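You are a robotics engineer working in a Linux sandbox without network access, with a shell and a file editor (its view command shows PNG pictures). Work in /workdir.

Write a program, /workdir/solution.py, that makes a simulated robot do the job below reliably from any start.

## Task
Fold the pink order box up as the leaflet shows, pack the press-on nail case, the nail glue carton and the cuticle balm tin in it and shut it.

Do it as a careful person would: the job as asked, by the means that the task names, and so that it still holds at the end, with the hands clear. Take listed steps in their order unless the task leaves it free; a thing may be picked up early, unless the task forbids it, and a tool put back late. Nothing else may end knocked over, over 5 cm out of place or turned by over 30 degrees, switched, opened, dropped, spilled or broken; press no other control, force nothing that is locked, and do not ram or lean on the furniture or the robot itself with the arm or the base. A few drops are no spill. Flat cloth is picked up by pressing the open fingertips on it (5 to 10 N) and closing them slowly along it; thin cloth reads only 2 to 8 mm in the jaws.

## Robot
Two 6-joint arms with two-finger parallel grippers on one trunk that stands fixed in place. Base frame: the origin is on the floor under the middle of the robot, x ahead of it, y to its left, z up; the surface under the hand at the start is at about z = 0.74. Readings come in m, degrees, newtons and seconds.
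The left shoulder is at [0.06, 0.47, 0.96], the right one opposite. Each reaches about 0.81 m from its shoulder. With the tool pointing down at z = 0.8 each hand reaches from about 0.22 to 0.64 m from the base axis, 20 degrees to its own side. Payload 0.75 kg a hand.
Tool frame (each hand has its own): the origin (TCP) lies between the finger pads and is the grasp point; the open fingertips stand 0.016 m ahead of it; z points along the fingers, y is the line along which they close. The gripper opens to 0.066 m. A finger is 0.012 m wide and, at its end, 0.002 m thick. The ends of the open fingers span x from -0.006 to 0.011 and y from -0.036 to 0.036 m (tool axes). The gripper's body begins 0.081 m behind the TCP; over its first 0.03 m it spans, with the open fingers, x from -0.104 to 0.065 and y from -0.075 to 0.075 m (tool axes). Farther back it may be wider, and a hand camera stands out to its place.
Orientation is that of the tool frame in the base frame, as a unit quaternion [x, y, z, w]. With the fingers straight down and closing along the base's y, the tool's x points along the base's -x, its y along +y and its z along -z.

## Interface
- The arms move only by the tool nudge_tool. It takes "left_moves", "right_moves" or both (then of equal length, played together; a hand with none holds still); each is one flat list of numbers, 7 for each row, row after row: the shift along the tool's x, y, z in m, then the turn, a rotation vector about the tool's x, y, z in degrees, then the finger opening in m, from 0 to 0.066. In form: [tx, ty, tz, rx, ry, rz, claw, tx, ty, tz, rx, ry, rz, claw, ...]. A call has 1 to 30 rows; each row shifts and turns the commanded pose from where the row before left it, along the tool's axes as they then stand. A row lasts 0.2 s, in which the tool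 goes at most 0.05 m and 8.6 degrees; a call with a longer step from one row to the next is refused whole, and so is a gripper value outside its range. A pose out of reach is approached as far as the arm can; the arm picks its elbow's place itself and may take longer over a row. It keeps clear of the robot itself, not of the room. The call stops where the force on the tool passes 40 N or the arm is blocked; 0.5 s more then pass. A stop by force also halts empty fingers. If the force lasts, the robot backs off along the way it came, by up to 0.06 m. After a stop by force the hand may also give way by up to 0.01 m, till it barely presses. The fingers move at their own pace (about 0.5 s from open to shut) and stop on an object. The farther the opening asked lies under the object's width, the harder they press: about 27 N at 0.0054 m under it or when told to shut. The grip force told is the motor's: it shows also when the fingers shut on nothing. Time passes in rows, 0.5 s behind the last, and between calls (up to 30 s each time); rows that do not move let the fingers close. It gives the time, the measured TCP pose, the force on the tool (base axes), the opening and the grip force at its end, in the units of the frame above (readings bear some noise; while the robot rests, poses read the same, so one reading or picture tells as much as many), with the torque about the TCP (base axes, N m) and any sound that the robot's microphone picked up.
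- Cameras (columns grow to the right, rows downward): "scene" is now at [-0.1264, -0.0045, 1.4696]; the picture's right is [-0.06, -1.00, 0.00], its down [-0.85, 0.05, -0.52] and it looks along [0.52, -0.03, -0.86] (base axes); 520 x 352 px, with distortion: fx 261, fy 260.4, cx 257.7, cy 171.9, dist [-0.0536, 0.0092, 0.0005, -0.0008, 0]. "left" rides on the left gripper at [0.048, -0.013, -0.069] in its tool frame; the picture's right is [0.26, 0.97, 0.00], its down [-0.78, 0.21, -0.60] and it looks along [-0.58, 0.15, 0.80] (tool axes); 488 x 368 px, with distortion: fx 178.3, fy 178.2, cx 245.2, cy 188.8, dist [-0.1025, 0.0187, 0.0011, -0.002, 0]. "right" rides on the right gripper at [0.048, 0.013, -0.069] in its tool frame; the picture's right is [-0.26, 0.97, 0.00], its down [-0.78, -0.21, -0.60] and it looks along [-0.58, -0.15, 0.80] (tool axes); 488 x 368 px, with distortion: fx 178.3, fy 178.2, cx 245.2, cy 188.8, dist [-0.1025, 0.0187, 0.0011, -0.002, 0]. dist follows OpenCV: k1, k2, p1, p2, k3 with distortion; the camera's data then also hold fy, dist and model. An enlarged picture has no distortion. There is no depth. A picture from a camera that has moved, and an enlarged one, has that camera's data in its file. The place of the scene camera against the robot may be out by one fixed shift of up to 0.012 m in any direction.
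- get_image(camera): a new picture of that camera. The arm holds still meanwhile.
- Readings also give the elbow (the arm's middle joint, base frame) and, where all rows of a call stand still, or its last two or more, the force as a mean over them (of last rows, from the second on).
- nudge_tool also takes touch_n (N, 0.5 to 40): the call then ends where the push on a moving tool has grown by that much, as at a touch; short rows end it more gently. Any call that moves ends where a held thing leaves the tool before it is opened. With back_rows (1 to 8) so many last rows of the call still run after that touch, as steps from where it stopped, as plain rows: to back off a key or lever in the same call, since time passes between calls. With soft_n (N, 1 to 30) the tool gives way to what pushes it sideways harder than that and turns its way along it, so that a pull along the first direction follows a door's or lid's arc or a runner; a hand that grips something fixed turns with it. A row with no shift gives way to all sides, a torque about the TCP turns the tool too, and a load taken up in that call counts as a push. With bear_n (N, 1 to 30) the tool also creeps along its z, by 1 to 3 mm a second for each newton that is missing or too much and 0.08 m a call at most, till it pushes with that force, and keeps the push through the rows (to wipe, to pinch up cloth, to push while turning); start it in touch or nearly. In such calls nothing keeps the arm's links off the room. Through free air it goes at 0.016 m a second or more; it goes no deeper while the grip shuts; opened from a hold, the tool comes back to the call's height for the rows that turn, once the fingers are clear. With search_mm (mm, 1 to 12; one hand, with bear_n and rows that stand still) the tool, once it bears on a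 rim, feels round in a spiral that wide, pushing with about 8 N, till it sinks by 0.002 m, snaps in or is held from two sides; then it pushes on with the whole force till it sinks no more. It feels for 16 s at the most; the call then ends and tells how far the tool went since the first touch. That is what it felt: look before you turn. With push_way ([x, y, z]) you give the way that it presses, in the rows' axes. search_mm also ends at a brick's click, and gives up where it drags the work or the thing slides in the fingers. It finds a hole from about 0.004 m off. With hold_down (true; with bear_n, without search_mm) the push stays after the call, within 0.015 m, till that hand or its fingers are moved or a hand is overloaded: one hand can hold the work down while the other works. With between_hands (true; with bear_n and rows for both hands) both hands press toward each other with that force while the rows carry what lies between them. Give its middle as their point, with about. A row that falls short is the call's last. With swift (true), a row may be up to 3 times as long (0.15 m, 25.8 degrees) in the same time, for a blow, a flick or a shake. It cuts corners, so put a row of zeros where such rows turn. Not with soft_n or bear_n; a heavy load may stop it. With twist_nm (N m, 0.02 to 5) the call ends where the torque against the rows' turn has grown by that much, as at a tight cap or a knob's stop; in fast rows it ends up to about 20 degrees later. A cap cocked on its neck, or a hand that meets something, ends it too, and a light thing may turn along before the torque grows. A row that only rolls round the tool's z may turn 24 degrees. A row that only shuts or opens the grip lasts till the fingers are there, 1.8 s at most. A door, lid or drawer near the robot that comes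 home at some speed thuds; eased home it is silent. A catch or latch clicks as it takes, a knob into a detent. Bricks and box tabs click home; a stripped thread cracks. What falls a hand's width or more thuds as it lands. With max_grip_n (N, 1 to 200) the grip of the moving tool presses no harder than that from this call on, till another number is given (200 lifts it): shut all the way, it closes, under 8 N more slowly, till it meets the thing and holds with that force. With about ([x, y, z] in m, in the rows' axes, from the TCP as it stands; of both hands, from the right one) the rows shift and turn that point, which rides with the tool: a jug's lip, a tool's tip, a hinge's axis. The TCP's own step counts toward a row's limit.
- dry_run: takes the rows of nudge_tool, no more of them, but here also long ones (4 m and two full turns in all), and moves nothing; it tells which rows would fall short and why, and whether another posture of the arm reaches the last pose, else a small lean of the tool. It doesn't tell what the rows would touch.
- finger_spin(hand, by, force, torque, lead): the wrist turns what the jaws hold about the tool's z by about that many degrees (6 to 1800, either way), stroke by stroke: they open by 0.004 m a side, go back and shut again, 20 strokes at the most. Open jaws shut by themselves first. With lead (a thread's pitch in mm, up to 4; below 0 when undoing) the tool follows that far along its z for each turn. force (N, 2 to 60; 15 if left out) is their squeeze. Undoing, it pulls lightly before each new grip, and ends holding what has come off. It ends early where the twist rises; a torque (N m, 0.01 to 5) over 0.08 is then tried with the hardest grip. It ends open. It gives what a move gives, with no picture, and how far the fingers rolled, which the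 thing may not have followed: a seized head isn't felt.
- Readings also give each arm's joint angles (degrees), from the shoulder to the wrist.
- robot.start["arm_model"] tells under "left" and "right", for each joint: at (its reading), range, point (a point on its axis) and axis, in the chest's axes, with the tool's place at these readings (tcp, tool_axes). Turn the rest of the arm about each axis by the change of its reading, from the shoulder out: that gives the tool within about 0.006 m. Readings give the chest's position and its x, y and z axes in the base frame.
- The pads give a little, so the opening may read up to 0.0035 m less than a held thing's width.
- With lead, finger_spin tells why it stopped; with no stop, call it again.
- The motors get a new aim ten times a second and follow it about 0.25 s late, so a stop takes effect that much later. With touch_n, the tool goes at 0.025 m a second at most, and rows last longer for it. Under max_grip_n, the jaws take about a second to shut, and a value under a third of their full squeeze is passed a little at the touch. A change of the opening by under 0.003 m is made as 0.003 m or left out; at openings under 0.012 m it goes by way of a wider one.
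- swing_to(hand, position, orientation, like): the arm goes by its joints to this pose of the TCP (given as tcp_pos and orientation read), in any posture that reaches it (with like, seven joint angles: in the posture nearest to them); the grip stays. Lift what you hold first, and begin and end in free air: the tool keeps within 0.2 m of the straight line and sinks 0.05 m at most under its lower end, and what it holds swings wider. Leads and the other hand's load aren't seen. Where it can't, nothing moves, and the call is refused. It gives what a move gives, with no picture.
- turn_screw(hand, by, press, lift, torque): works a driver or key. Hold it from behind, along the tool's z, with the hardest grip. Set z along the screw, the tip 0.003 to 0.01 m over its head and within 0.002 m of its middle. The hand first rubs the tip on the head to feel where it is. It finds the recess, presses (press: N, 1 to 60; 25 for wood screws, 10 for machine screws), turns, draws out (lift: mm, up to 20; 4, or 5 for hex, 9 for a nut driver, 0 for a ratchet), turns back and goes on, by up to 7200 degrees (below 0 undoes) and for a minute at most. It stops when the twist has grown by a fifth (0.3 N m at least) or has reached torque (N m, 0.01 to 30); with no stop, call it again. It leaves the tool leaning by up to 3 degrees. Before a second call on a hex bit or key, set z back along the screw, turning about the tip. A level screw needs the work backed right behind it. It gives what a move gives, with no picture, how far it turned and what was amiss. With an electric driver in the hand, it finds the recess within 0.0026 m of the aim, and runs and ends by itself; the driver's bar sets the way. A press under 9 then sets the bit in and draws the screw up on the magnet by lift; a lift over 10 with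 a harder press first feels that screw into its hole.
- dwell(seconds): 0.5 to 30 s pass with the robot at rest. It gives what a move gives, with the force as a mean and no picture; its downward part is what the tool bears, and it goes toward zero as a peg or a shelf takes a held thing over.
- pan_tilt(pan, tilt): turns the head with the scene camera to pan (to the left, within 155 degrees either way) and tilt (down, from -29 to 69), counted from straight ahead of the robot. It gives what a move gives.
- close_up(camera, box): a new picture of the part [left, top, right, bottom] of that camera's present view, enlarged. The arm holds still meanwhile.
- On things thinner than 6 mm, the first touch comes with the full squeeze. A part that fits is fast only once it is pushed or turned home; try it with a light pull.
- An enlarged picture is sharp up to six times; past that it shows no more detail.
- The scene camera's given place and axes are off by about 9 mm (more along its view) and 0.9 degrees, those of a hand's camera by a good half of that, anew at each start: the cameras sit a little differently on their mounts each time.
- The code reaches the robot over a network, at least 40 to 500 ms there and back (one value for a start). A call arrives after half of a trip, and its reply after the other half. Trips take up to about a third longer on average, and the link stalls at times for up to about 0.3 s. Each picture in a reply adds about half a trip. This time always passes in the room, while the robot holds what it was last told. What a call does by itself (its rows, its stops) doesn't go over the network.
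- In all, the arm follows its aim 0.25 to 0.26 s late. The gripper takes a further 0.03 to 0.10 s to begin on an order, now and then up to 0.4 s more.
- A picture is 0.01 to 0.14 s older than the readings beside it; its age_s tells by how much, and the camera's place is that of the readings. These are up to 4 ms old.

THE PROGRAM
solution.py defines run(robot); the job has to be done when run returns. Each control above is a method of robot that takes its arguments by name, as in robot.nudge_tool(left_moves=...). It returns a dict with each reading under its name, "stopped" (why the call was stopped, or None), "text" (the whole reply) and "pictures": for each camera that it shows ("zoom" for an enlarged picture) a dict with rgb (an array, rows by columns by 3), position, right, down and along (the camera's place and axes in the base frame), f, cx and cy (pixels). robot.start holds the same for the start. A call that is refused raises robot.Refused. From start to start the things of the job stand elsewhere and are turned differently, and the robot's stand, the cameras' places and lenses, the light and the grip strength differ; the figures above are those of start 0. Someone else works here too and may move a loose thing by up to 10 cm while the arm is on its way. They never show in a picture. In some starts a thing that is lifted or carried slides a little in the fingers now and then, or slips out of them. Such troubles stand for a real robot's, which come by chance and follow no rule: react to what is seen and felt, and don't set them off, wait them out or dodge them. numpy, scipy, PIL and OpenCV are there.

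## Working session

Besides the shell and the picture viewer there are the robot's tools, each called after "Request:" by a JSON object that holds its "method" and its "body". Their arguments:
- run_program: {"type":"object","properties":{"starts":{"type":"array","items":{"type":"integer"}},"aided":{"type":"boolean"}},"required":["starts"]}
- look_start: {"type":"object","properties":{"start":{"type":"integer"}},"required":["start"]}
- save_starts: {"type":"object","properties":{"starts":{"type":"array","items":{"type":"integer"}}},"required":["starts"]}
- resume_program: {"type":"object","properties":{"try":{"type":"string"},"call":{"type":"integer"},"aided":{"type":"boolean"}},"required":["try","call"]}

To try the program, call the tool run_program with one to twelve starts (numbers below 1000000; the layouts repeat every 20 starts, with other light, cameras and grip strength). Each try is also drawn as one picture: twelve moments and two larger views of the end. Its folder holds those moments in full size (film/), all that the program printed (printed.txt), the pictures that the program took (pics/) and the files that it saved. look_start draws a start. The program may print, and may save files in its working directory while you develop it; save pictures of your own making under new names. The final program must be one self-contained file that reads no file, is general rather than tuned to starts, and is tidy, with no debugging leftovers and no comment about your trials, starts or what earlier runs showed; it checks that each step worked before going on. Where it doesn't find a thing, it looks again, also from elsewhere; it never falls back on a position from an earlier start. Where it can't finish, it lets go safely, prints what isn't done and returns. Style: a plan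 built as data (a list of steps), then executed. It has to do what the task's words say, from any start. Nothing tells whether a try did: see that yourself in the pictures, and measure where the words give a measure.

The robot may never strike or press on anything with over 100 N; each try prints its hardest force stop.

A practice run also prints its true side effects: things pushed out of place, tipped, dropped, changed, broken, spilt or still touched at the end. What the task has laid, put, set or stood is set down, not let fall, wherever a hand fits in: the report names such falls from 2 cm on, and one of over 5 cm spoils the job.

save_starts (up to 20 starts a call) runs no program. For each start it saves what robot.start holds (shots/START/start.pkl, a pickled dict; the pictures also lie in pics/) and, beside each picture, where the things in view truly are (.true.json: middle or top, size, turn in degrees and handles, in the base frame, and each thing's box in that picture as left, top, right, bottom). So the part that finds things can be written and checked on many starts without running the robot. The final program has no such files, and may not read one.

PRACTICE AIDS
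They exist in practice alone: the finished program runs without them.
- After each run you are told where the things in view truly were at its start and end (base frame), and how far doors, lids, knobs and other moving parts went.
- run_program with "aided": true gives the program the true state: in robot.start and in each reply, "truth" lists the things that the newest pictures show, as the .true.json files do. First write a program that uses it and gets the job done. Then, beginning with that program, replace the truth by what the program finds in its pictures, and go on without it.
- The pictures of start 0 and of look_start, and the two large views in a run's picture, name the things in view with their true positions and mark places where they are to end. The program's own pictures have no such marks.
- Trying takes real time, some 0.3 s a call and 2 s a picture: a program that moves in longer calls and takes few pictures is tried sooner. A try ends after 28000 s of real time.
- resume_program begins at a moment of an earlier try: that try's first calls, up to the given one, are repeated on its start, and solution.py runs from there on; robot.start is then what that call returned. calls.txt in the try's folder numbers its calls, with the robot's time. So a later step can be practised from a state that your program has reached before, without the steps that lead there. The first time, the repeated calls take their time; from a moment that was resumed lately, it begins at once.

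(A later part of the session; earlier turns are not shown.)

```bash
cd /workdir && wc -l dev/*.py *.py && cat build.py
```

```text
   279 dev/core.py
   375 dev/debug.py
     5 dev/handmodel.py
   115 dev/job.py
    17 dev/kin0.py
    27 dev/lib0.py
    54 dev/lib1.py
   141 dev/moves.py
    50 dev/space.py
    53 dev/vis0.py
   280 dev/vision.py
    25 an1.py
    40 an2.py
    21 an3.py
    57 an4.py
    28 an5.py
     7 an6.py
     7 build.py
    16 carve.py
     8 e.py
    31 e_front.py
    20 geo.py
    64 maps.py
    10 mont.py
    18 q.py
    13 rect.py
  1258 solution.py
     6 t.py
    23 top.py
    21 tops.py
    11 util.py
  3080 total
"""build.py exp.py [run_dir call] : glue dev files + experiment (+ saved state) into solution.py"""
import sys,base64,zlib,os
parts=[f for f in ('dev/core.py','dev/vision.py','dev/space.py','dev/job.py','dev/moves.py') if os.path.exists(f)]
s='\n\n'.join(open(f).read() for f in parts)+open('dev/debug.py').read()
if len(sys.argv)>2:
    s+=f"SAVED_CALL={sys.argv[3]}\nSAVED='"+base64.b64encode(zlib.compress(open(f'runs/{sys.argv[2]}/ck_{sys.argv[3]}.pkl','rb').read())).decode()+"'\n"
open('solution.py','w').write(s+open(sys.argv[1]).read())
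```

```bash
cd /workdir && cat dev/core.py
```

```text
import copy
import re

import cv2
import numpy as np
from scipy.ndimage import map_coordinates
from scipy.optimize import least_squares
from scipy.spatial.transform import Rotation

# Lengths are in millimetres and angles in degrees; only the calls to the robot use metres.
TABLE_Z = 740.0
OPEN = 66.0
HANDS = ("left", "right")


class Trouble(Exception):
    """A step could not be done."""


# ---------------------------------------------------------------- geometry

def rot_x(a):
    c, s = np.cos(np.radians(a)), np.sin(np.radians(a))
    return np.array([[1, 0, 0], [0, c, -s], [0, s, c]])


def rot_y(a):
    c, s = np.cos(np.radians(a)), np.sin(np.radians(a))
    return np.array([[c, 0, s], [0, 1, 0], [-s, 0, c]])


def rot_z(a):
    c, s = np.cos(np.radians(a)), np.sin(np.radians(a))
    return np.array([[c, -s, 0], [s, c, 0], [0, 0, 1]])


def rot_vec(v):
    return cv2.Rodrigues(np.radians(np.asarray(v, float)))[0]


def turn_of(R):
    return Rotation.from_matrix(R).as_rotvec(degrees=True)


def pose(p=(0, 0, 0), R=np.eye(3)):
    T = np.eye(4)
    T[:3, :3], T[:3, 3] = R, p
    return T


def inverse(T):
    return pose(-T[:3, :3].T @ T[:3, 3], T[:3, :3].T)


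def carry(T, points):
    """The points as moved by T, or by each of an array of motions."""
    return np.asarray(points, float) @ np.swapaxes(T[..., :3, :3], -1, -2) + (T[:3, 3] if T.ndim == 2 else T[..., None, :3, 3])


def nudged(T, x):
    """T shifted by x[:3] and turned by x[3:], both in its own axes."""
    return T @ pose(x[:3], rot_vec(x[3:6]))


def blend(A, B, t):
    return pose(A[:3, 3] * (1 - t) + B[:3, 3] * t, A[:3, :3] @ rot_vec(t * turn_of(A[:3, :3].T @ B[:3, :3])))


def wrap(a):
    return (a + 180.0) % 360.0 - 180.0


def aim(azimuth, tilt, spin=0.0):
    """Fingers leaning by tilt toward azimuth; at spin 0 the jaws close level and the hand camera is below."""
    return rot_z(azimuth) @ rot_y(180 - tilt) @ rot_z(spin)


# ---------------------------------------------------------------- arms

UPPER_ARM, ELBOW_SET, FOREARM, WRIST_TO_TCP = np.hypot(60.0, 300.0), np.degrees(np.arctan2(60, 300)), 300.0, 199.7
JOINT_LAG = np.array([0.12, 0.55, 0.42, 0.2, 0.17, 0.13])
JOINT_SAG = np.array([0.0, 0.9, 0.45, 0.0, 0.0, 0.0])
JOINT_SPRING = np.array([65.0, 265.0, 227.0, 60.0, 60.0, 30.0])  # N m a radian
CAMERA_MOUNT = {"left": pose([47.8, -12.7, -69.3], rot_vec([-31.16, -23.98, 72.44])),
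                "right": pose([47.8, 12.7, -69.3], rot_vec([-25.67, -33.40, 100.81]))}


class Arm:
    """One arm: its kinematics, the errors of its joint readings and the pose it was last told."""

    def __init__(self, name):
        self.name = name
        self.shoulder = np.array([60.0, 470.0 if name == "left" else -470.0, 960.0])
        self.offset = np.zeros(6)
        self.mount = CAMERA_MOUNT[name]
        self.sag = JOINT_SAG.copy()
        self.lead = np.zeros(6)
        self.push, self.tip = np.zeros(3), np.array([4.0, 0, 15])
        self.q = self.goal = self.told = None
        self.opening = self.gap = OPEN
        self.force = np.zeros(3)

    def links(self, q):
        base = rot_z(q[0])
        elbow = self.shoulder + base @ rot_y(q[1] + ELBOW_SET)[:, 2] * UPPER_ARM
        fore = base @ rot_y(q[1] + q[2])
        wrist = elbow + fore[:, 2] * FOREARM
        R = fore @ rot_z(q[3]) @ rot_y(q[4]) @ rot_z(q[5])
        return elbow, wrist, pose(wrist + R[:, 2] * WRIST_TO_TCP, R)

    def fk(self, q):
        return self.links(q)[2]

    def ik(self, T):
        """Joint angles for one pose or for an array of poses."""
        x, y, z = np.moveaxis(T[..., :3, 3] - T[..., :3, 2] * WRIST_TO_TCP - self.shoulder, -1, 0)
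        bend = np.arccos(np.clip((x * x + y * y + z * z - UPPER_ARM ** 2 - FOREARM ** 2) / (2 * UPPER_ARM * FOREARM), -1, 1))
        up = np.arctan2(np.hypot(x, y), z) - np.arctan2(FOREARM * np.sin(bend), UPPER_ARM + FOREARM * np.cos(bend))
        turn, slope = np.arctan2(y, x)[..., None], (up + bend)[..., None]
        out = np.cos(turn) * T[..., 0, :3] + np.sin(turn) * T[..., 1, :3]
        v = np.cos(turn) * T[..., 1, :3] - np.sin(turn) * T[..., 0, :3]
        u, w = np.cos(slope) * out - np.sin(slope) * T[..., 2, :3], np.sin(slope) * out + np.cos(slope) * T[..., 2, :3]
        q = [turn[..., 0], up, bend, np.arctan2(v[..., 2], u[..., 2]), np.arccos(np.clip(w[..., 2], -1, 1)), np.arctan2(w[..., 1], -w[..., 0])]
        return np.degrees(np.stack(q, -1)) + [0, -ELBOW_SET, ELBOW_SET, 0, 0, 0]

    def wind_up(self, q, push):
        """How far beyond q the joints have to be told to go for the fingertips to press with that force."""
        if not np.any(push):
            return np.zeros(6)
        return np.degrees(self.levers(q) @ push / JOINT_SPRING)

    def levers(self, q):
        """Metres that the fingertip goes for a radian of each joint."""
        tips = [carry(self.fk(q + e), self.tip) for e in np.vstack([np.zeros(6), 0.01 * np.eye(6)])]
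        return (np.array(tips[1:]) - tips[0]) / 1000 / np.radians(0.01)

    def give(self, way):
        """Millimetres that the fingertip yields that way for each newton."""
        return 1000 * np.sum((self.levers(self.goal) @ way) ** 2 / JOINT_SPRING)

    def command(self, q, opening, push):
        """The pose to tell the arm next, so that it comes to q and presses with that force."""
        self.lead = np.clip(self.lead + 8 * (q - self.goal), -JOINT_LAG, JOINT_LAG)
        self.goal, self.opening, self.push = q, opening, push
        self.told = self.fk(q - self.sag + self.lead + self.wind_up(q, push))
        return self.told

    def joints_for(self, T):
        """The readings at which the tool truly is at T."""
        return self.ik(T) - self.offset

    @staticmethod
    def slack(q):
        """Degrees left to the nearest joint limit or awkward posture."""
        q = np.moveaxis(q, -1, 0)
        return np.min([68 - q[1], q[1] + 60, (q[2] - 24) / 2, 160 - q[2], 120 - abs(q[3]), q[4] - 12, 122 - q[4], 170 - abs(q[5])], 0)

    @property
    def tool(self):
        """Where the tool truly is."""
        return self.fk(self.q + self.offset)

    @property
    def target(self):
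        """Where the tool was last meant to be."""
        return self.fk(self.goal + self.offset)


class Rig:
    """Both arms, moved in joint space with their friction and sag made up for."""

    def __init__(self, robot):
        self.robot = robot
        self.arms = {name: Arm(name) for name in HANDS}
        self.read(robot.start)
        for arm in self.arms.values():
            self.forget_command(arm)

    def read(self, reply):
        self.reply = reply
        for name, arm in self.arms.items():
            R = Rotation.from_quat(reply[name + "_orientation"]).as_matrix()
            arm.read_pose = pose(np.array(reply[name + "_tcp_pos"]) * 1000, R)
            arm.q = arm.ik(arm.read_pose)
            arm.gap = reply[name + "_opening"] * 1000
            arm.force = np.array(reply[name + "_force"])
            arm.moment = np.array(reply[name + "_moment"])

    @staticmethod
    def forget_command(arm, sunk=False):
        arm.told, arm.goal, arm.lead, arm.push = arm.fk(arm.q - 0.7 * sunk * JOINT_SAG * [0, 1, 0.2, 0, 0, 0]), arm.q.copy(), np.zeros(6), np.zeros(3)

    def anchor(self, name):
        """In free air: give the arm its goal as an absolute pose, so that what it was told is known again."""
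        arm = self.arms[name]
        T = arm.fk(arm.goal)
        self.read(self.robot.swing_to(hand=name, position=list(T[:3, 3] / 1000), orientation=list(Rotation.from_matrix(T[:3, :3]).as_quat())))
        arm.told, arm.lead, arm.sag, arm.push = T, np.zeros(6), JOINT_SAG.copy(), np.zeros(3)

    def send(self, tracks, **options):
        """One call with a row for each (joints, opening, push); a step that is too long is taken in parts."""
        poses = {name: [self.arms[name].told] + [self.arms[name].command(*row) for row in track] for name, track in tracks.items()}
        moves = {name: [] for name in tracks}
        for k in range(len(next(iter(tracks.values())))):
            for name, track in tracks.items():
                step = inverse(poses[name][k]) @ poses[name][k + 1]
                moves[name] += [*(step[:3, 3] / 1000), *turn_of(step[:3, :3]), track[k][1] / 1000]
        self.read(self.robot.nudge_tool(**{name + "_moves": [float(x) for x in rows] for name, rows in moves.items()}, **options))
        return self.reply["stopped"] or ("short" in self.reply["text"] and "out of reach")

    def play(self, tracks, rest=0, **options):
        """Run {hand: [(joints, opening, push), ...]}, one row for each; tells whether all rows ran."""
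        count = max(len(track) for track in tracks.values()) + rest
        tracks = {name: list(track) + [track[-1]] * (count - len(track)) for name, track in tracks.items()}
        first = stops = 0
        while first < count:
            why = self.send({name: track[first:first + 30] for name, track in tracks.items()}, **options)
            if not why:
                first += 30
                continue
            stops += 1
            if "left the tool" not in why or stops > 5:
                for arm in self.arms.values():
                    self.forget_command(arm)
                return False
            first += int(re.search(r"row (\d+)", why + " row 1").group(1)) - 1
            rejoin = {}
            for name, arm in self.arms.items():
                q, opening, push = tracks[name][first] if name in tracks else (arm.goal, arm.opening, arm.push)
                self.forget_command(arm, sunk=push[2] > -10)
                rejoin[name] = [(arm.q + (q - arm.q) * t, opening, push * t) for t in (1 / 3, 2 / 3, 1)]
            self.send(rejoin, **options)
            first += 1
        return True

    def track(self, name, waypoints, speed=150.0, by_joints=False):
        """Rows that lead through the waypoints (true pose, opening, push) at about that speed (mm a second)."""
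        arm = self.arms[name]
        track, A, (qa, opening, push) = [], arm.target, (arm.goal, arm.opening, arm.push)
        for B, new_opening, new_push in waypoints:
            qb = arm.joints_for(B)
            if arm.slack(qb) < -2:
                raise Trouble(f"the {name} hand cannot reach {B[:3, 3].round()}")
            needs = [np.linalg.norm(B[:3, 3] - A[:3, 3]) / (0.2 * speed), np.linalg.norm(turn_of(A[:3, :3].T @ B[:3, :3])) / (5 if by_joints else 6),
                     np.linalg.norm(new_push - push) / 3, by_joints * np.max(np.abs(qb - qa) / [3, 3, 4, 5, 5, 6]) * 150 / speed]
            count = int(np.ceil(max(needs) + 1e-6))
            for t in np.arange(1, count + 1) / count:
                q = qa + (qb - qa) * t if by_joints else arm.joints_for(blend(A, B, t))
                track.append((q, opening + (new_opening - opening) * t, push + (new_push - push) * t))
            A, qa, opening, push = B, qb, new_opening, new_push
        return track

    def move(self, name, poses, opening=None, speed=150.0, by_joints=False, push=None, rest=0, **options):
        arm = self.arms[name]
        arm.opening = arm.opening if opening is None else opening
        push = arm.push if push is None else np.asarray(push, float)
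        return self.play({name: self.track(name, [(T, arm.opening, push) for T in poses], speed, by_joints)}, rest, **options)

    def dwell(self, seconds):
        while seconds >= 0.5:
            self.read(self.robot.dwell(seconds=min(seconds, 30)))
            seconds -= 30

    def grip(self, name, opening, rest=4, **options):
        arm = self.arms[name]
        self.play({name: [(arm.goal, opening, arm.push)]}, rest, **options)
        return arm.gap

    def settle(self, name, tolerance=1.0, tries=4):
        """In free air: trim the command until the tool is where it was meant to be."""
        arm = self.arms[name]
        for _ in range(tries):
            if np.linalg.norm(arm.tool[:3, 3] - arm.target[:3, 3]) < tolerance:
                break
            miss = np.clip(arm.goal - arm.q, -2, 2)
            lead = np.clip(arm.lead + 12 * miss, -JOINT_LAG, JOINT_LAG)
            arm.sag -= 0.8 * miss * (lead * arm.lead > 0)
            arm.lead = lead
            self.play({name: [(arm.goal, arm.opening, arm.push)]}, rest=1)
```

```bash
cd /workdir && cat dev/vision.py
```

```text
# ---------------------------------------------------------------- the blank

CARD = 3.0
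SIDE_X, WALL_Y, EAR_Y, WALL = 81.5, 66.6, 63.2, 47.1


def _panels():
    """name: (parent, point on the crease, crease axis, outline, which outline edges are cut), all lying flat."""
    def both(half):
        return half + [(-x, y) for x, y in half[::-1]]

    panels = {
        "base": (None, (0, 0), (1, 0), both([(81.5, -66.6), (81.5, 66.6)]), "----"),
        "front": ("base", (0, -66.6), (-1, 0), both([(81.5, -113.6), (81.5, -66.6)]), "c-c-"),
        "top": ("front", (0, -113.6), (-1, 0), both([(78.6, -120.4), (78.6, -113.6)]), "c-c-"),
        "inner": ("top", (0, -120.4), (-1, 0),
                  both([(27, -163.8), (29, -166.9), (60, -166.9), (62, -163.8), (76.1, -163.8), (78.6, -120.4)]), "ccccc-cccccc"),
        "back": ("base", (0, 66.6), (1, 0), both([(81.5, 66.6), (81.5, 113.7)]), "c-c-"),
        "lid": ("back", (0, 113.7), (1, 0), both([(77, 113.7), (77, 236.5)]), "----"),
        "flap": ("lid", (0, 236.5), (1, 0), both([(71.2, 236.5), (60.8, 274.9)]), "ccc-")}
    for hand, s in (("left", -1), ("right", 1)):
        for name, parent, at, axis, outline, cuts in (
                ("side", "base", (81.5, 0), (0, -s), [(81.5, -63.2), (128.7, -63.2), (128.7, 63.2), (81.5, 63.2)], "-c--"),
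                ("front ear", hand + " side", (0, -63.2), (-1, 0),
                 [(83.2, -121.8), (117, -121.8), (126.8, -101), (126.8, -63.2), (83.2, -63.2)], "ccc-c"),
                ("back ear", hand + " side", (0, 63.2), (1, 0),
                 [(83.2, 63.2), (126.6, 63.2), (126.6, 98), (117, 116.5), (83.2, 116.5)], "-cccc"),
                ("wing", "lid", (77, 0), (0, -s),
                 [(77, 119), (87, 122.5), (97, 131.6), (108, 148), (115.6, 163), (115.6, 215.2), (77, 229.3)], "cccccc-")):
            panels[f"{hand} {name}"] = (parent, (s * at[0], at[1]), axis, [(s * x, y) for x, y in outline], cuts)
    return panels


PANELS = _panels()
CREASES = [name for name in PANELS if name != "base"]


def panel_poses(angles):
    """For each panel the motion that takes it from the flat blank to where it is."""
    poses = {"base": np.eye(4)}
    for name in CREASES:
        parent, at, axis = PANELS[name][:3]
        R = rot_vec(np.array([*axis, 0.0]) * angles.get(name, 0.0))
        at = np.array([*at, CARD / 2])
        poses[name] = poses[parent] @ pose(at - R @ at, R)
    return poses


def edge_samples(name, step, kinds="c"):
    """Points along a panel's edges, with the outward normal of each."""
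    outline, cuts = np.array(PANELS[name][3], float), PANELS[name][4]
    points, normals = [], []
    for a, b, cut in zip(outline, np.roll(outline, -1, 0), cuts):
        length = np.linalg.norm(b - a)
        if cut not in kinds or length < 8:
            continue
        along = (b - a) / length
        normal = np.array([along[1], -along[0]])
        normal *= np.sign(normal @ (a - outline.mean(0)))
        count = max(1, int((length - 4) / step))
        for u in (np.arange(count) + 0.5) / count:
            points.append([*(a + along * (2 + u * (length - 4))), CARD])
            normals.append([*normal, 0])
    return np.array(points).reshape(-1, 3), np.array(normals).reshape(-1, 3)


def in_blank(points):
    found = np.zeros(len(points), bool)
    for panel in PANELS.values():
        outline = np.array(panel[3], np.float32)
        found |= [cv2.pointPolygonTest(outline, (float(x), float(y)), False) >= 0 for x, y in points[:, :2]]
    return found


def _flat_outline():
    points, normals = (np.vstack(part) for part in zip(*(edge_samples(name, 6) for name in PANELS)))
    free = ~(in_blank(points + 4 * normals) | in_blank(points + 9 * normals))
    return points[free], normals[free]


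FLAT_POINTS, FLAT_NORMALS = _flat_outline()


def on_table(x, y, yaw):
    return pose([x, y, TABLE_Z], rot_z(yaw))


# ---------------------------------------------------------------- pictures

class Picture:
    """One picture with its lens. Camera poses have x to the right, y down and z along the view."""

    def __init__(self, data):
        self.rgb = np.asarray(data["rgb"])
        self.focal = np.array([data["f"], data.get("fy", data["f"])], float)
        self.centre = np.array([data["cx"], data["cy"]], float)
        self.dist = np.array(data.get("dist", np.zeros(5)), float)
        axes = np.stack([data["right"], data["down"], data["along"]], 1)
        self.given = pose(np.array(data["position"]) * 1000, Rotation.from_matrix(axes).as_matrix())
        self.camera = self.given

    @property
    def grey(self):
        return self.rgb.astype(np.float32).mean(2)

    @property
    def magenta(self):
        return self.rgb.astype(np.float32) @ np.array([1, -2, 1], np.float32)

    def project(self, points, camera=None):
        """Pixels of the points, and which of them lie in the picture."""
        d = carry(inverse(self.camera if camera is None else camera), points)
        x, y = np.moveaxis(d[..., :2] / np.maximum(d[..., 2:], 0.1), -1, 0)
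        k1, k2, p1, p2, _ = self.dist
        r2 = x * x + y * y
        gain = 1 + k1 * np.minimum(r2, 4) + k2 * np.minimum(r2, 4) ** 2
        uv = np.stack([x * gain + 2 * p1 * x * y + p2 * (r2 + 2 * x * x), y * gain + p1 * (r2 + 2 * y * y) + 2 * p2 * x * y], -1)
        uv = uv * self.focal + self.centre
        size = np.array(self.rgb.shape[1::-1])
        return uv, (d[..., 2] > 10) & (r2 < 4) & np.all((uv > 3) & (uv < size - 4), -1)

    def top_view(self, xs, ys, z, frame=np.eye(4)):
        """The level plane at height z of the frame, as an array [x, y]; black where it is not in the picture."""
        X, Y = np.meshgrid(xs, ys, indexing="ij")
        uv, seen = self.project(carry(frame, np.stack([X, Y, np.full(X.shape, float(z))], -1)))
        uv = np.clip(uv, -9, 9999).astype(np.float32)
        return cv2.remap(self.rgb, uv[..., 0], uv[..., 1], cv2.INTER_LINEAR).astype(np.float32) * seen[..., None]

    def profiles(self, layers, points, along, outward, reach):
        """Cuts through the layers across the picture of each edge point, at half-pixel steps."""
        uv, seen = self.project(points)
        t = self.project(points + 0.5 * along)[0] - uv
        t /= np.linalg.norm(t, axis=1)[:, None] + 1e-9
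        n = np.stack([t[:, 1], -t[:, 0]], 1)
        n *= np.where(np.sum((self.project(points + 0.5 * outward)[0] - uv) * n, 1) < 0, -1, 1)[:, None]
        steps = np.arange(-reach - 4, reach + 4.01, 0.5)
        grid = uv[:, None, None] + steps[:, None, None] * n[:, None, None] + np.array([-1.5, 0, 1.5])[:, None] * t[:, None, None]
        cuts = [map_coordinates(layer, [grid[..., 1], grid[..., 0]], order=1, mode="nearest").mean(2) for layer in layers]
        return uv, n, seen, cuts


def shifted(cuts, by):
    return cuts[:, 8 + by:cuts.shape[1] - 8 + by]


def drop(cuts):
    return shifted(cuts, -2) - shifted(cuts, 2) + 0.5 * (shifted(cuts, -1) - shifted(cuts, 1))


def best_step(score, allowed):
    """Offset in pixels and height of the highest allowed peak of each row."""
    peak = np.zeros_like(allowed)
    peak[:, 1:-1] = (score[:, 1:-1] >= score[:, :-2]) & (score[:, 1:-1] >= score[:, 2:])
    height = np.where(peak & allowed, score, 0)
    rows, k = np.arange(len(score)), np.clip(height.argmax(1), 1, score.shape[1] - 2)
    a, b, c = score[rows, k - 1], score[rows, k], score[rows, k + 1]
    fine = np.clip(0.5 * (a - c) / np.minimum(a - 2 * b + c, -1e-3), -1, 1)
    return (k + fine - (score.shape[1] - 1) / 2) / 2, height.max(1)


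def pink_edges(picture, points, outward, reach):
    """Where pink ends against something that is not the robot, near each point of a flat outline."""
    uv, n, seen, (m, v) = picture.profiles((picture.magenta, picture.grey), points, np.cross(outward, [0, 0, 1]), outward, reach)
    inside = shifted(m, -6)
    allowed = (shifted(v, 8) > 0.35 * shifted(v, -8)) & (inside > 0.1 * shifted(v, -6)) & (inside > 15) & (shifted(m, 6) < 0.45 * inside)
    offset, height = best_step(drop(m), allowed)
    return seen & (height > 12), uv + offset[:, None] * n, n


def pink_mask(view):
    grey = view.mean(2)
    return (view @ np.array([1, -2, 1], np.float32) > np.minimum(0.18 * grey, 22)) & (grey > 60) & (view[..., 0] > view[..., 2])


def find_flat_blank(picture, near=None):
    """Rough place of the flat blank and the share of it that was seen, by trying its outline at every turn."""
    step, half = 4.0, 76
    if near is None:
        xs, ys, yaws = np.arange(-200, 1100, step), np.arange(-950, 950, step), np.arange(-180, 180, 3.0)
    else:
        around = np.arange(-half - 14, half + 15) * step
        xs, ys, yaws = near[0] + around, near[1] + around, near[2] + np.arange(-8, 9, 2.0)
    view = picture.top_view(xs, ys, TABLE_Z + CARD)
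    votes = np.where(pink_mask(view), 1, np.where(view.mean(2) > 70, -1, 0)).astype(np.float32)
    place, share = near, 0.0
    for yaw in yaws:
        shape = np.zeros((2 * half + 1,) * 2, np.uint8)
        for panel in PANELS.values():
            corners = np.array(panel[3]) @ rot_z(yaw)[:2, :2].T / step + half
            cv2.fillPoly(shape, [np.round(corners[:, ::-1] * 16).astype(np.int32)], 1, shift=4)
        rim = cv2.dilate(shape, np.ones((9, 9), np.uint8)) - shape
        score = cv2.matchTemplate(votes, shape.astype(np.float32) - rim, cv2.TM_CCORR)
        i, j = np.unravel_index(score.argmax(), score.shape)
        if score[i, j] / shape.sum() > share:
            place, share = np.array([xs[i + half], ys[j + half], yaw]), score[i, j] / shape.sum()
    return place, share


# ---------------------------------------------------------------- calibration

FINGER = np.array([[-0.9, -0.15, 15.5], [9.0, -0.15, 15.5], [-0.9, 1.3, 15.5], [9.0, 1.3, 15.5],
                   [-11.9, 2.9, -15], [15.3, 2.9, -15], [-11.9, 14.05, -15], [15.3, 14.05, -15]])


def finger_edges(picture, mount, gap, reach):
    """The outline of both fingertips in a hand's picture: tool points, where they are seen and the normals there."""
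    points, along, outward = [], [], []
    for side in (-1, 1):
        corners = (FINGER + [0, gap / 2, 0]) * [1, side, 1]
        d = carry(inverse(mount), corners)
        hull = list(cv2.convexHull((1000 * d[:, :2] / d[:, 2:]).astype(np.float32), returnPoints=False).ravel())
        for a, b in zip(hull, hull[1:] + hull[:1]):
            if (a, b).count(5) or min(a, b) >= 4 or abs(a - b) == 2:
                continue
            for u in np.linspace(0.15, 0.85, 8 if max(a, b) >= 4 else 3):
                points.append(corners[a] + u * (corners[b] - corners[a]))
                along.append((corners[b] - corners[a]) / 30)
                outward.append((points[-1] - corners.mean(0)) / 10)
    points, camera = np.array(points), picture.camera
    picture.camera = mount
    uv, n, seen, (v,) = picture.profiles((picture.grey,), points, np.array(along), np.array(outward), reach)
    picture.camera = camera
    offset, height = best_step(-drop(v), (shifted(v, -6) < 0.6 * shifted(v, 6)) & (shifted(v, 6) > 60))
    found = seen & (height > 30)
    return points[found], (uv + offset[:, None] * n)[found], n[found]


def robust_fit(residuals, start, scale):
    return least_squares(residuals, start, loss="soft_l1" if scale > 1 else "cauchy", f_scale=scale, max_nfev=25, x_scale="jac").x


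def place_camera(picture, place, reaches=(14, 10, 6, 3, 2)):
    """Refine a picture's camera pose against the flat blank; returns the edges that agree with it."""
    blank = on_table(*place)
    picture.camera = blank @ inverse(on_table(*find_flat_blank(picture, place)[0])) @ picture.camera
    points, outward = carry(blank, FLAT_POINTS), FLAT_NORMALS @ blank[:3, :3].T
    first, x = picture.camera, np.zeros(6)
    for reach in reaches:
        found, seen_at, n = pink_edges(picture, points, outward, reach)

        def misses(x):
            return np.sum((picture.project(points[found], nudged(first, x))[0] - seen_at[found]) * n[found], 1)

        x = robust_fit(lambda x: np.r_[misses(x), x / [10, 10, 10, 3, 3, 3]], x, max(0.4, reach / 8))
        picture.camera = nudged(first, x)
    keep = np.abs(misses(x)) < 1
    return FLAT_POINTS[found][keep], seen_at[found][keep], n[found][keep]


def calibrate(arms, place, scene_views, hand_views):
    """Fit the blank's place, the joint offsets and all camera mounts to the views of the flat blank.

    scene_views holds (picture, edges), hand_views (hand, joints, picture, edges, finger edges).
    Returns the blank's place, the scene camera's correction and the median miss of each hand view in pixels."""
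    spread = np.r_[[30, 30, 5], [7, 7, 12, 0.6, 0.6, 0.6], np.tile([1, 0.7, 0.7, 2.5, 1.5, 3, 6, 6, 8, 0.35, 0.35, 0.35], 2)]
    part = {"left": slice(9, 21), "right": slice(21, 33)}

    def across(picture, camera, points, seen_at, n):
        return np.sum((picture.project(points, camera)[0] - seen_at) * n, 1)

    def misses(x):
        blank = on_table(*(place + x[:3]))
        out = [across(picture, nudged(picture.given, x[3:9]), carry(blank, edges[0]), *edges[1:]) for picture, edges in scene_views]
        for k, (name, q, picture, edges, fingers) in enumerate(hand_views):
            own = x[part[name]]
            mount = nudged(CAMERA_MOUNT[name], own[6:])
            camera = arms[name].fk(q + own[:6] + x[33 + 6 * k:39 + 6 * k]) @ mount
            out.append(np.r_[across(picture, camera, carry(blank, edges[0]), *edges[1:]), across(picture, mount, *fingers)])
        return out

    spread = np.r_[spread, np.tile([0.06, 0.1, 0.1, 0.15, 0.15, 0.15], len(hand_views))]
    x = np.zeros(len(spread))
    for scale in (6, 3, 1, 0.5, 0.5):
        r = np.concatenate(misses(x))
        J = np.stack([(np.concatenate(misses(x + 0.01 * e)) - r) / 0.01 for e in np.eye(len(x))], 1)
        weight = 1 / (1 + (r / scale) ** 2) if scale < 6 else np.ones(len(r))
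        x -= np.linalg.solve(J.T @ (J * weight[:, None]) + np.diag(spread ** -2.0), J.T @ (r * weight) + x / spread ** 2)
    for name, arm in arms.items():
        arm.offset, arm.mount = x[part[name]][:6], nudged(CAMERA_MOUNT[name], x[part[name]][6:])
    return place + x[:3], x[3:9], x[33:].reshape(-1, 6), [np.median(np.abs(r)) for r in misses(x)]
```

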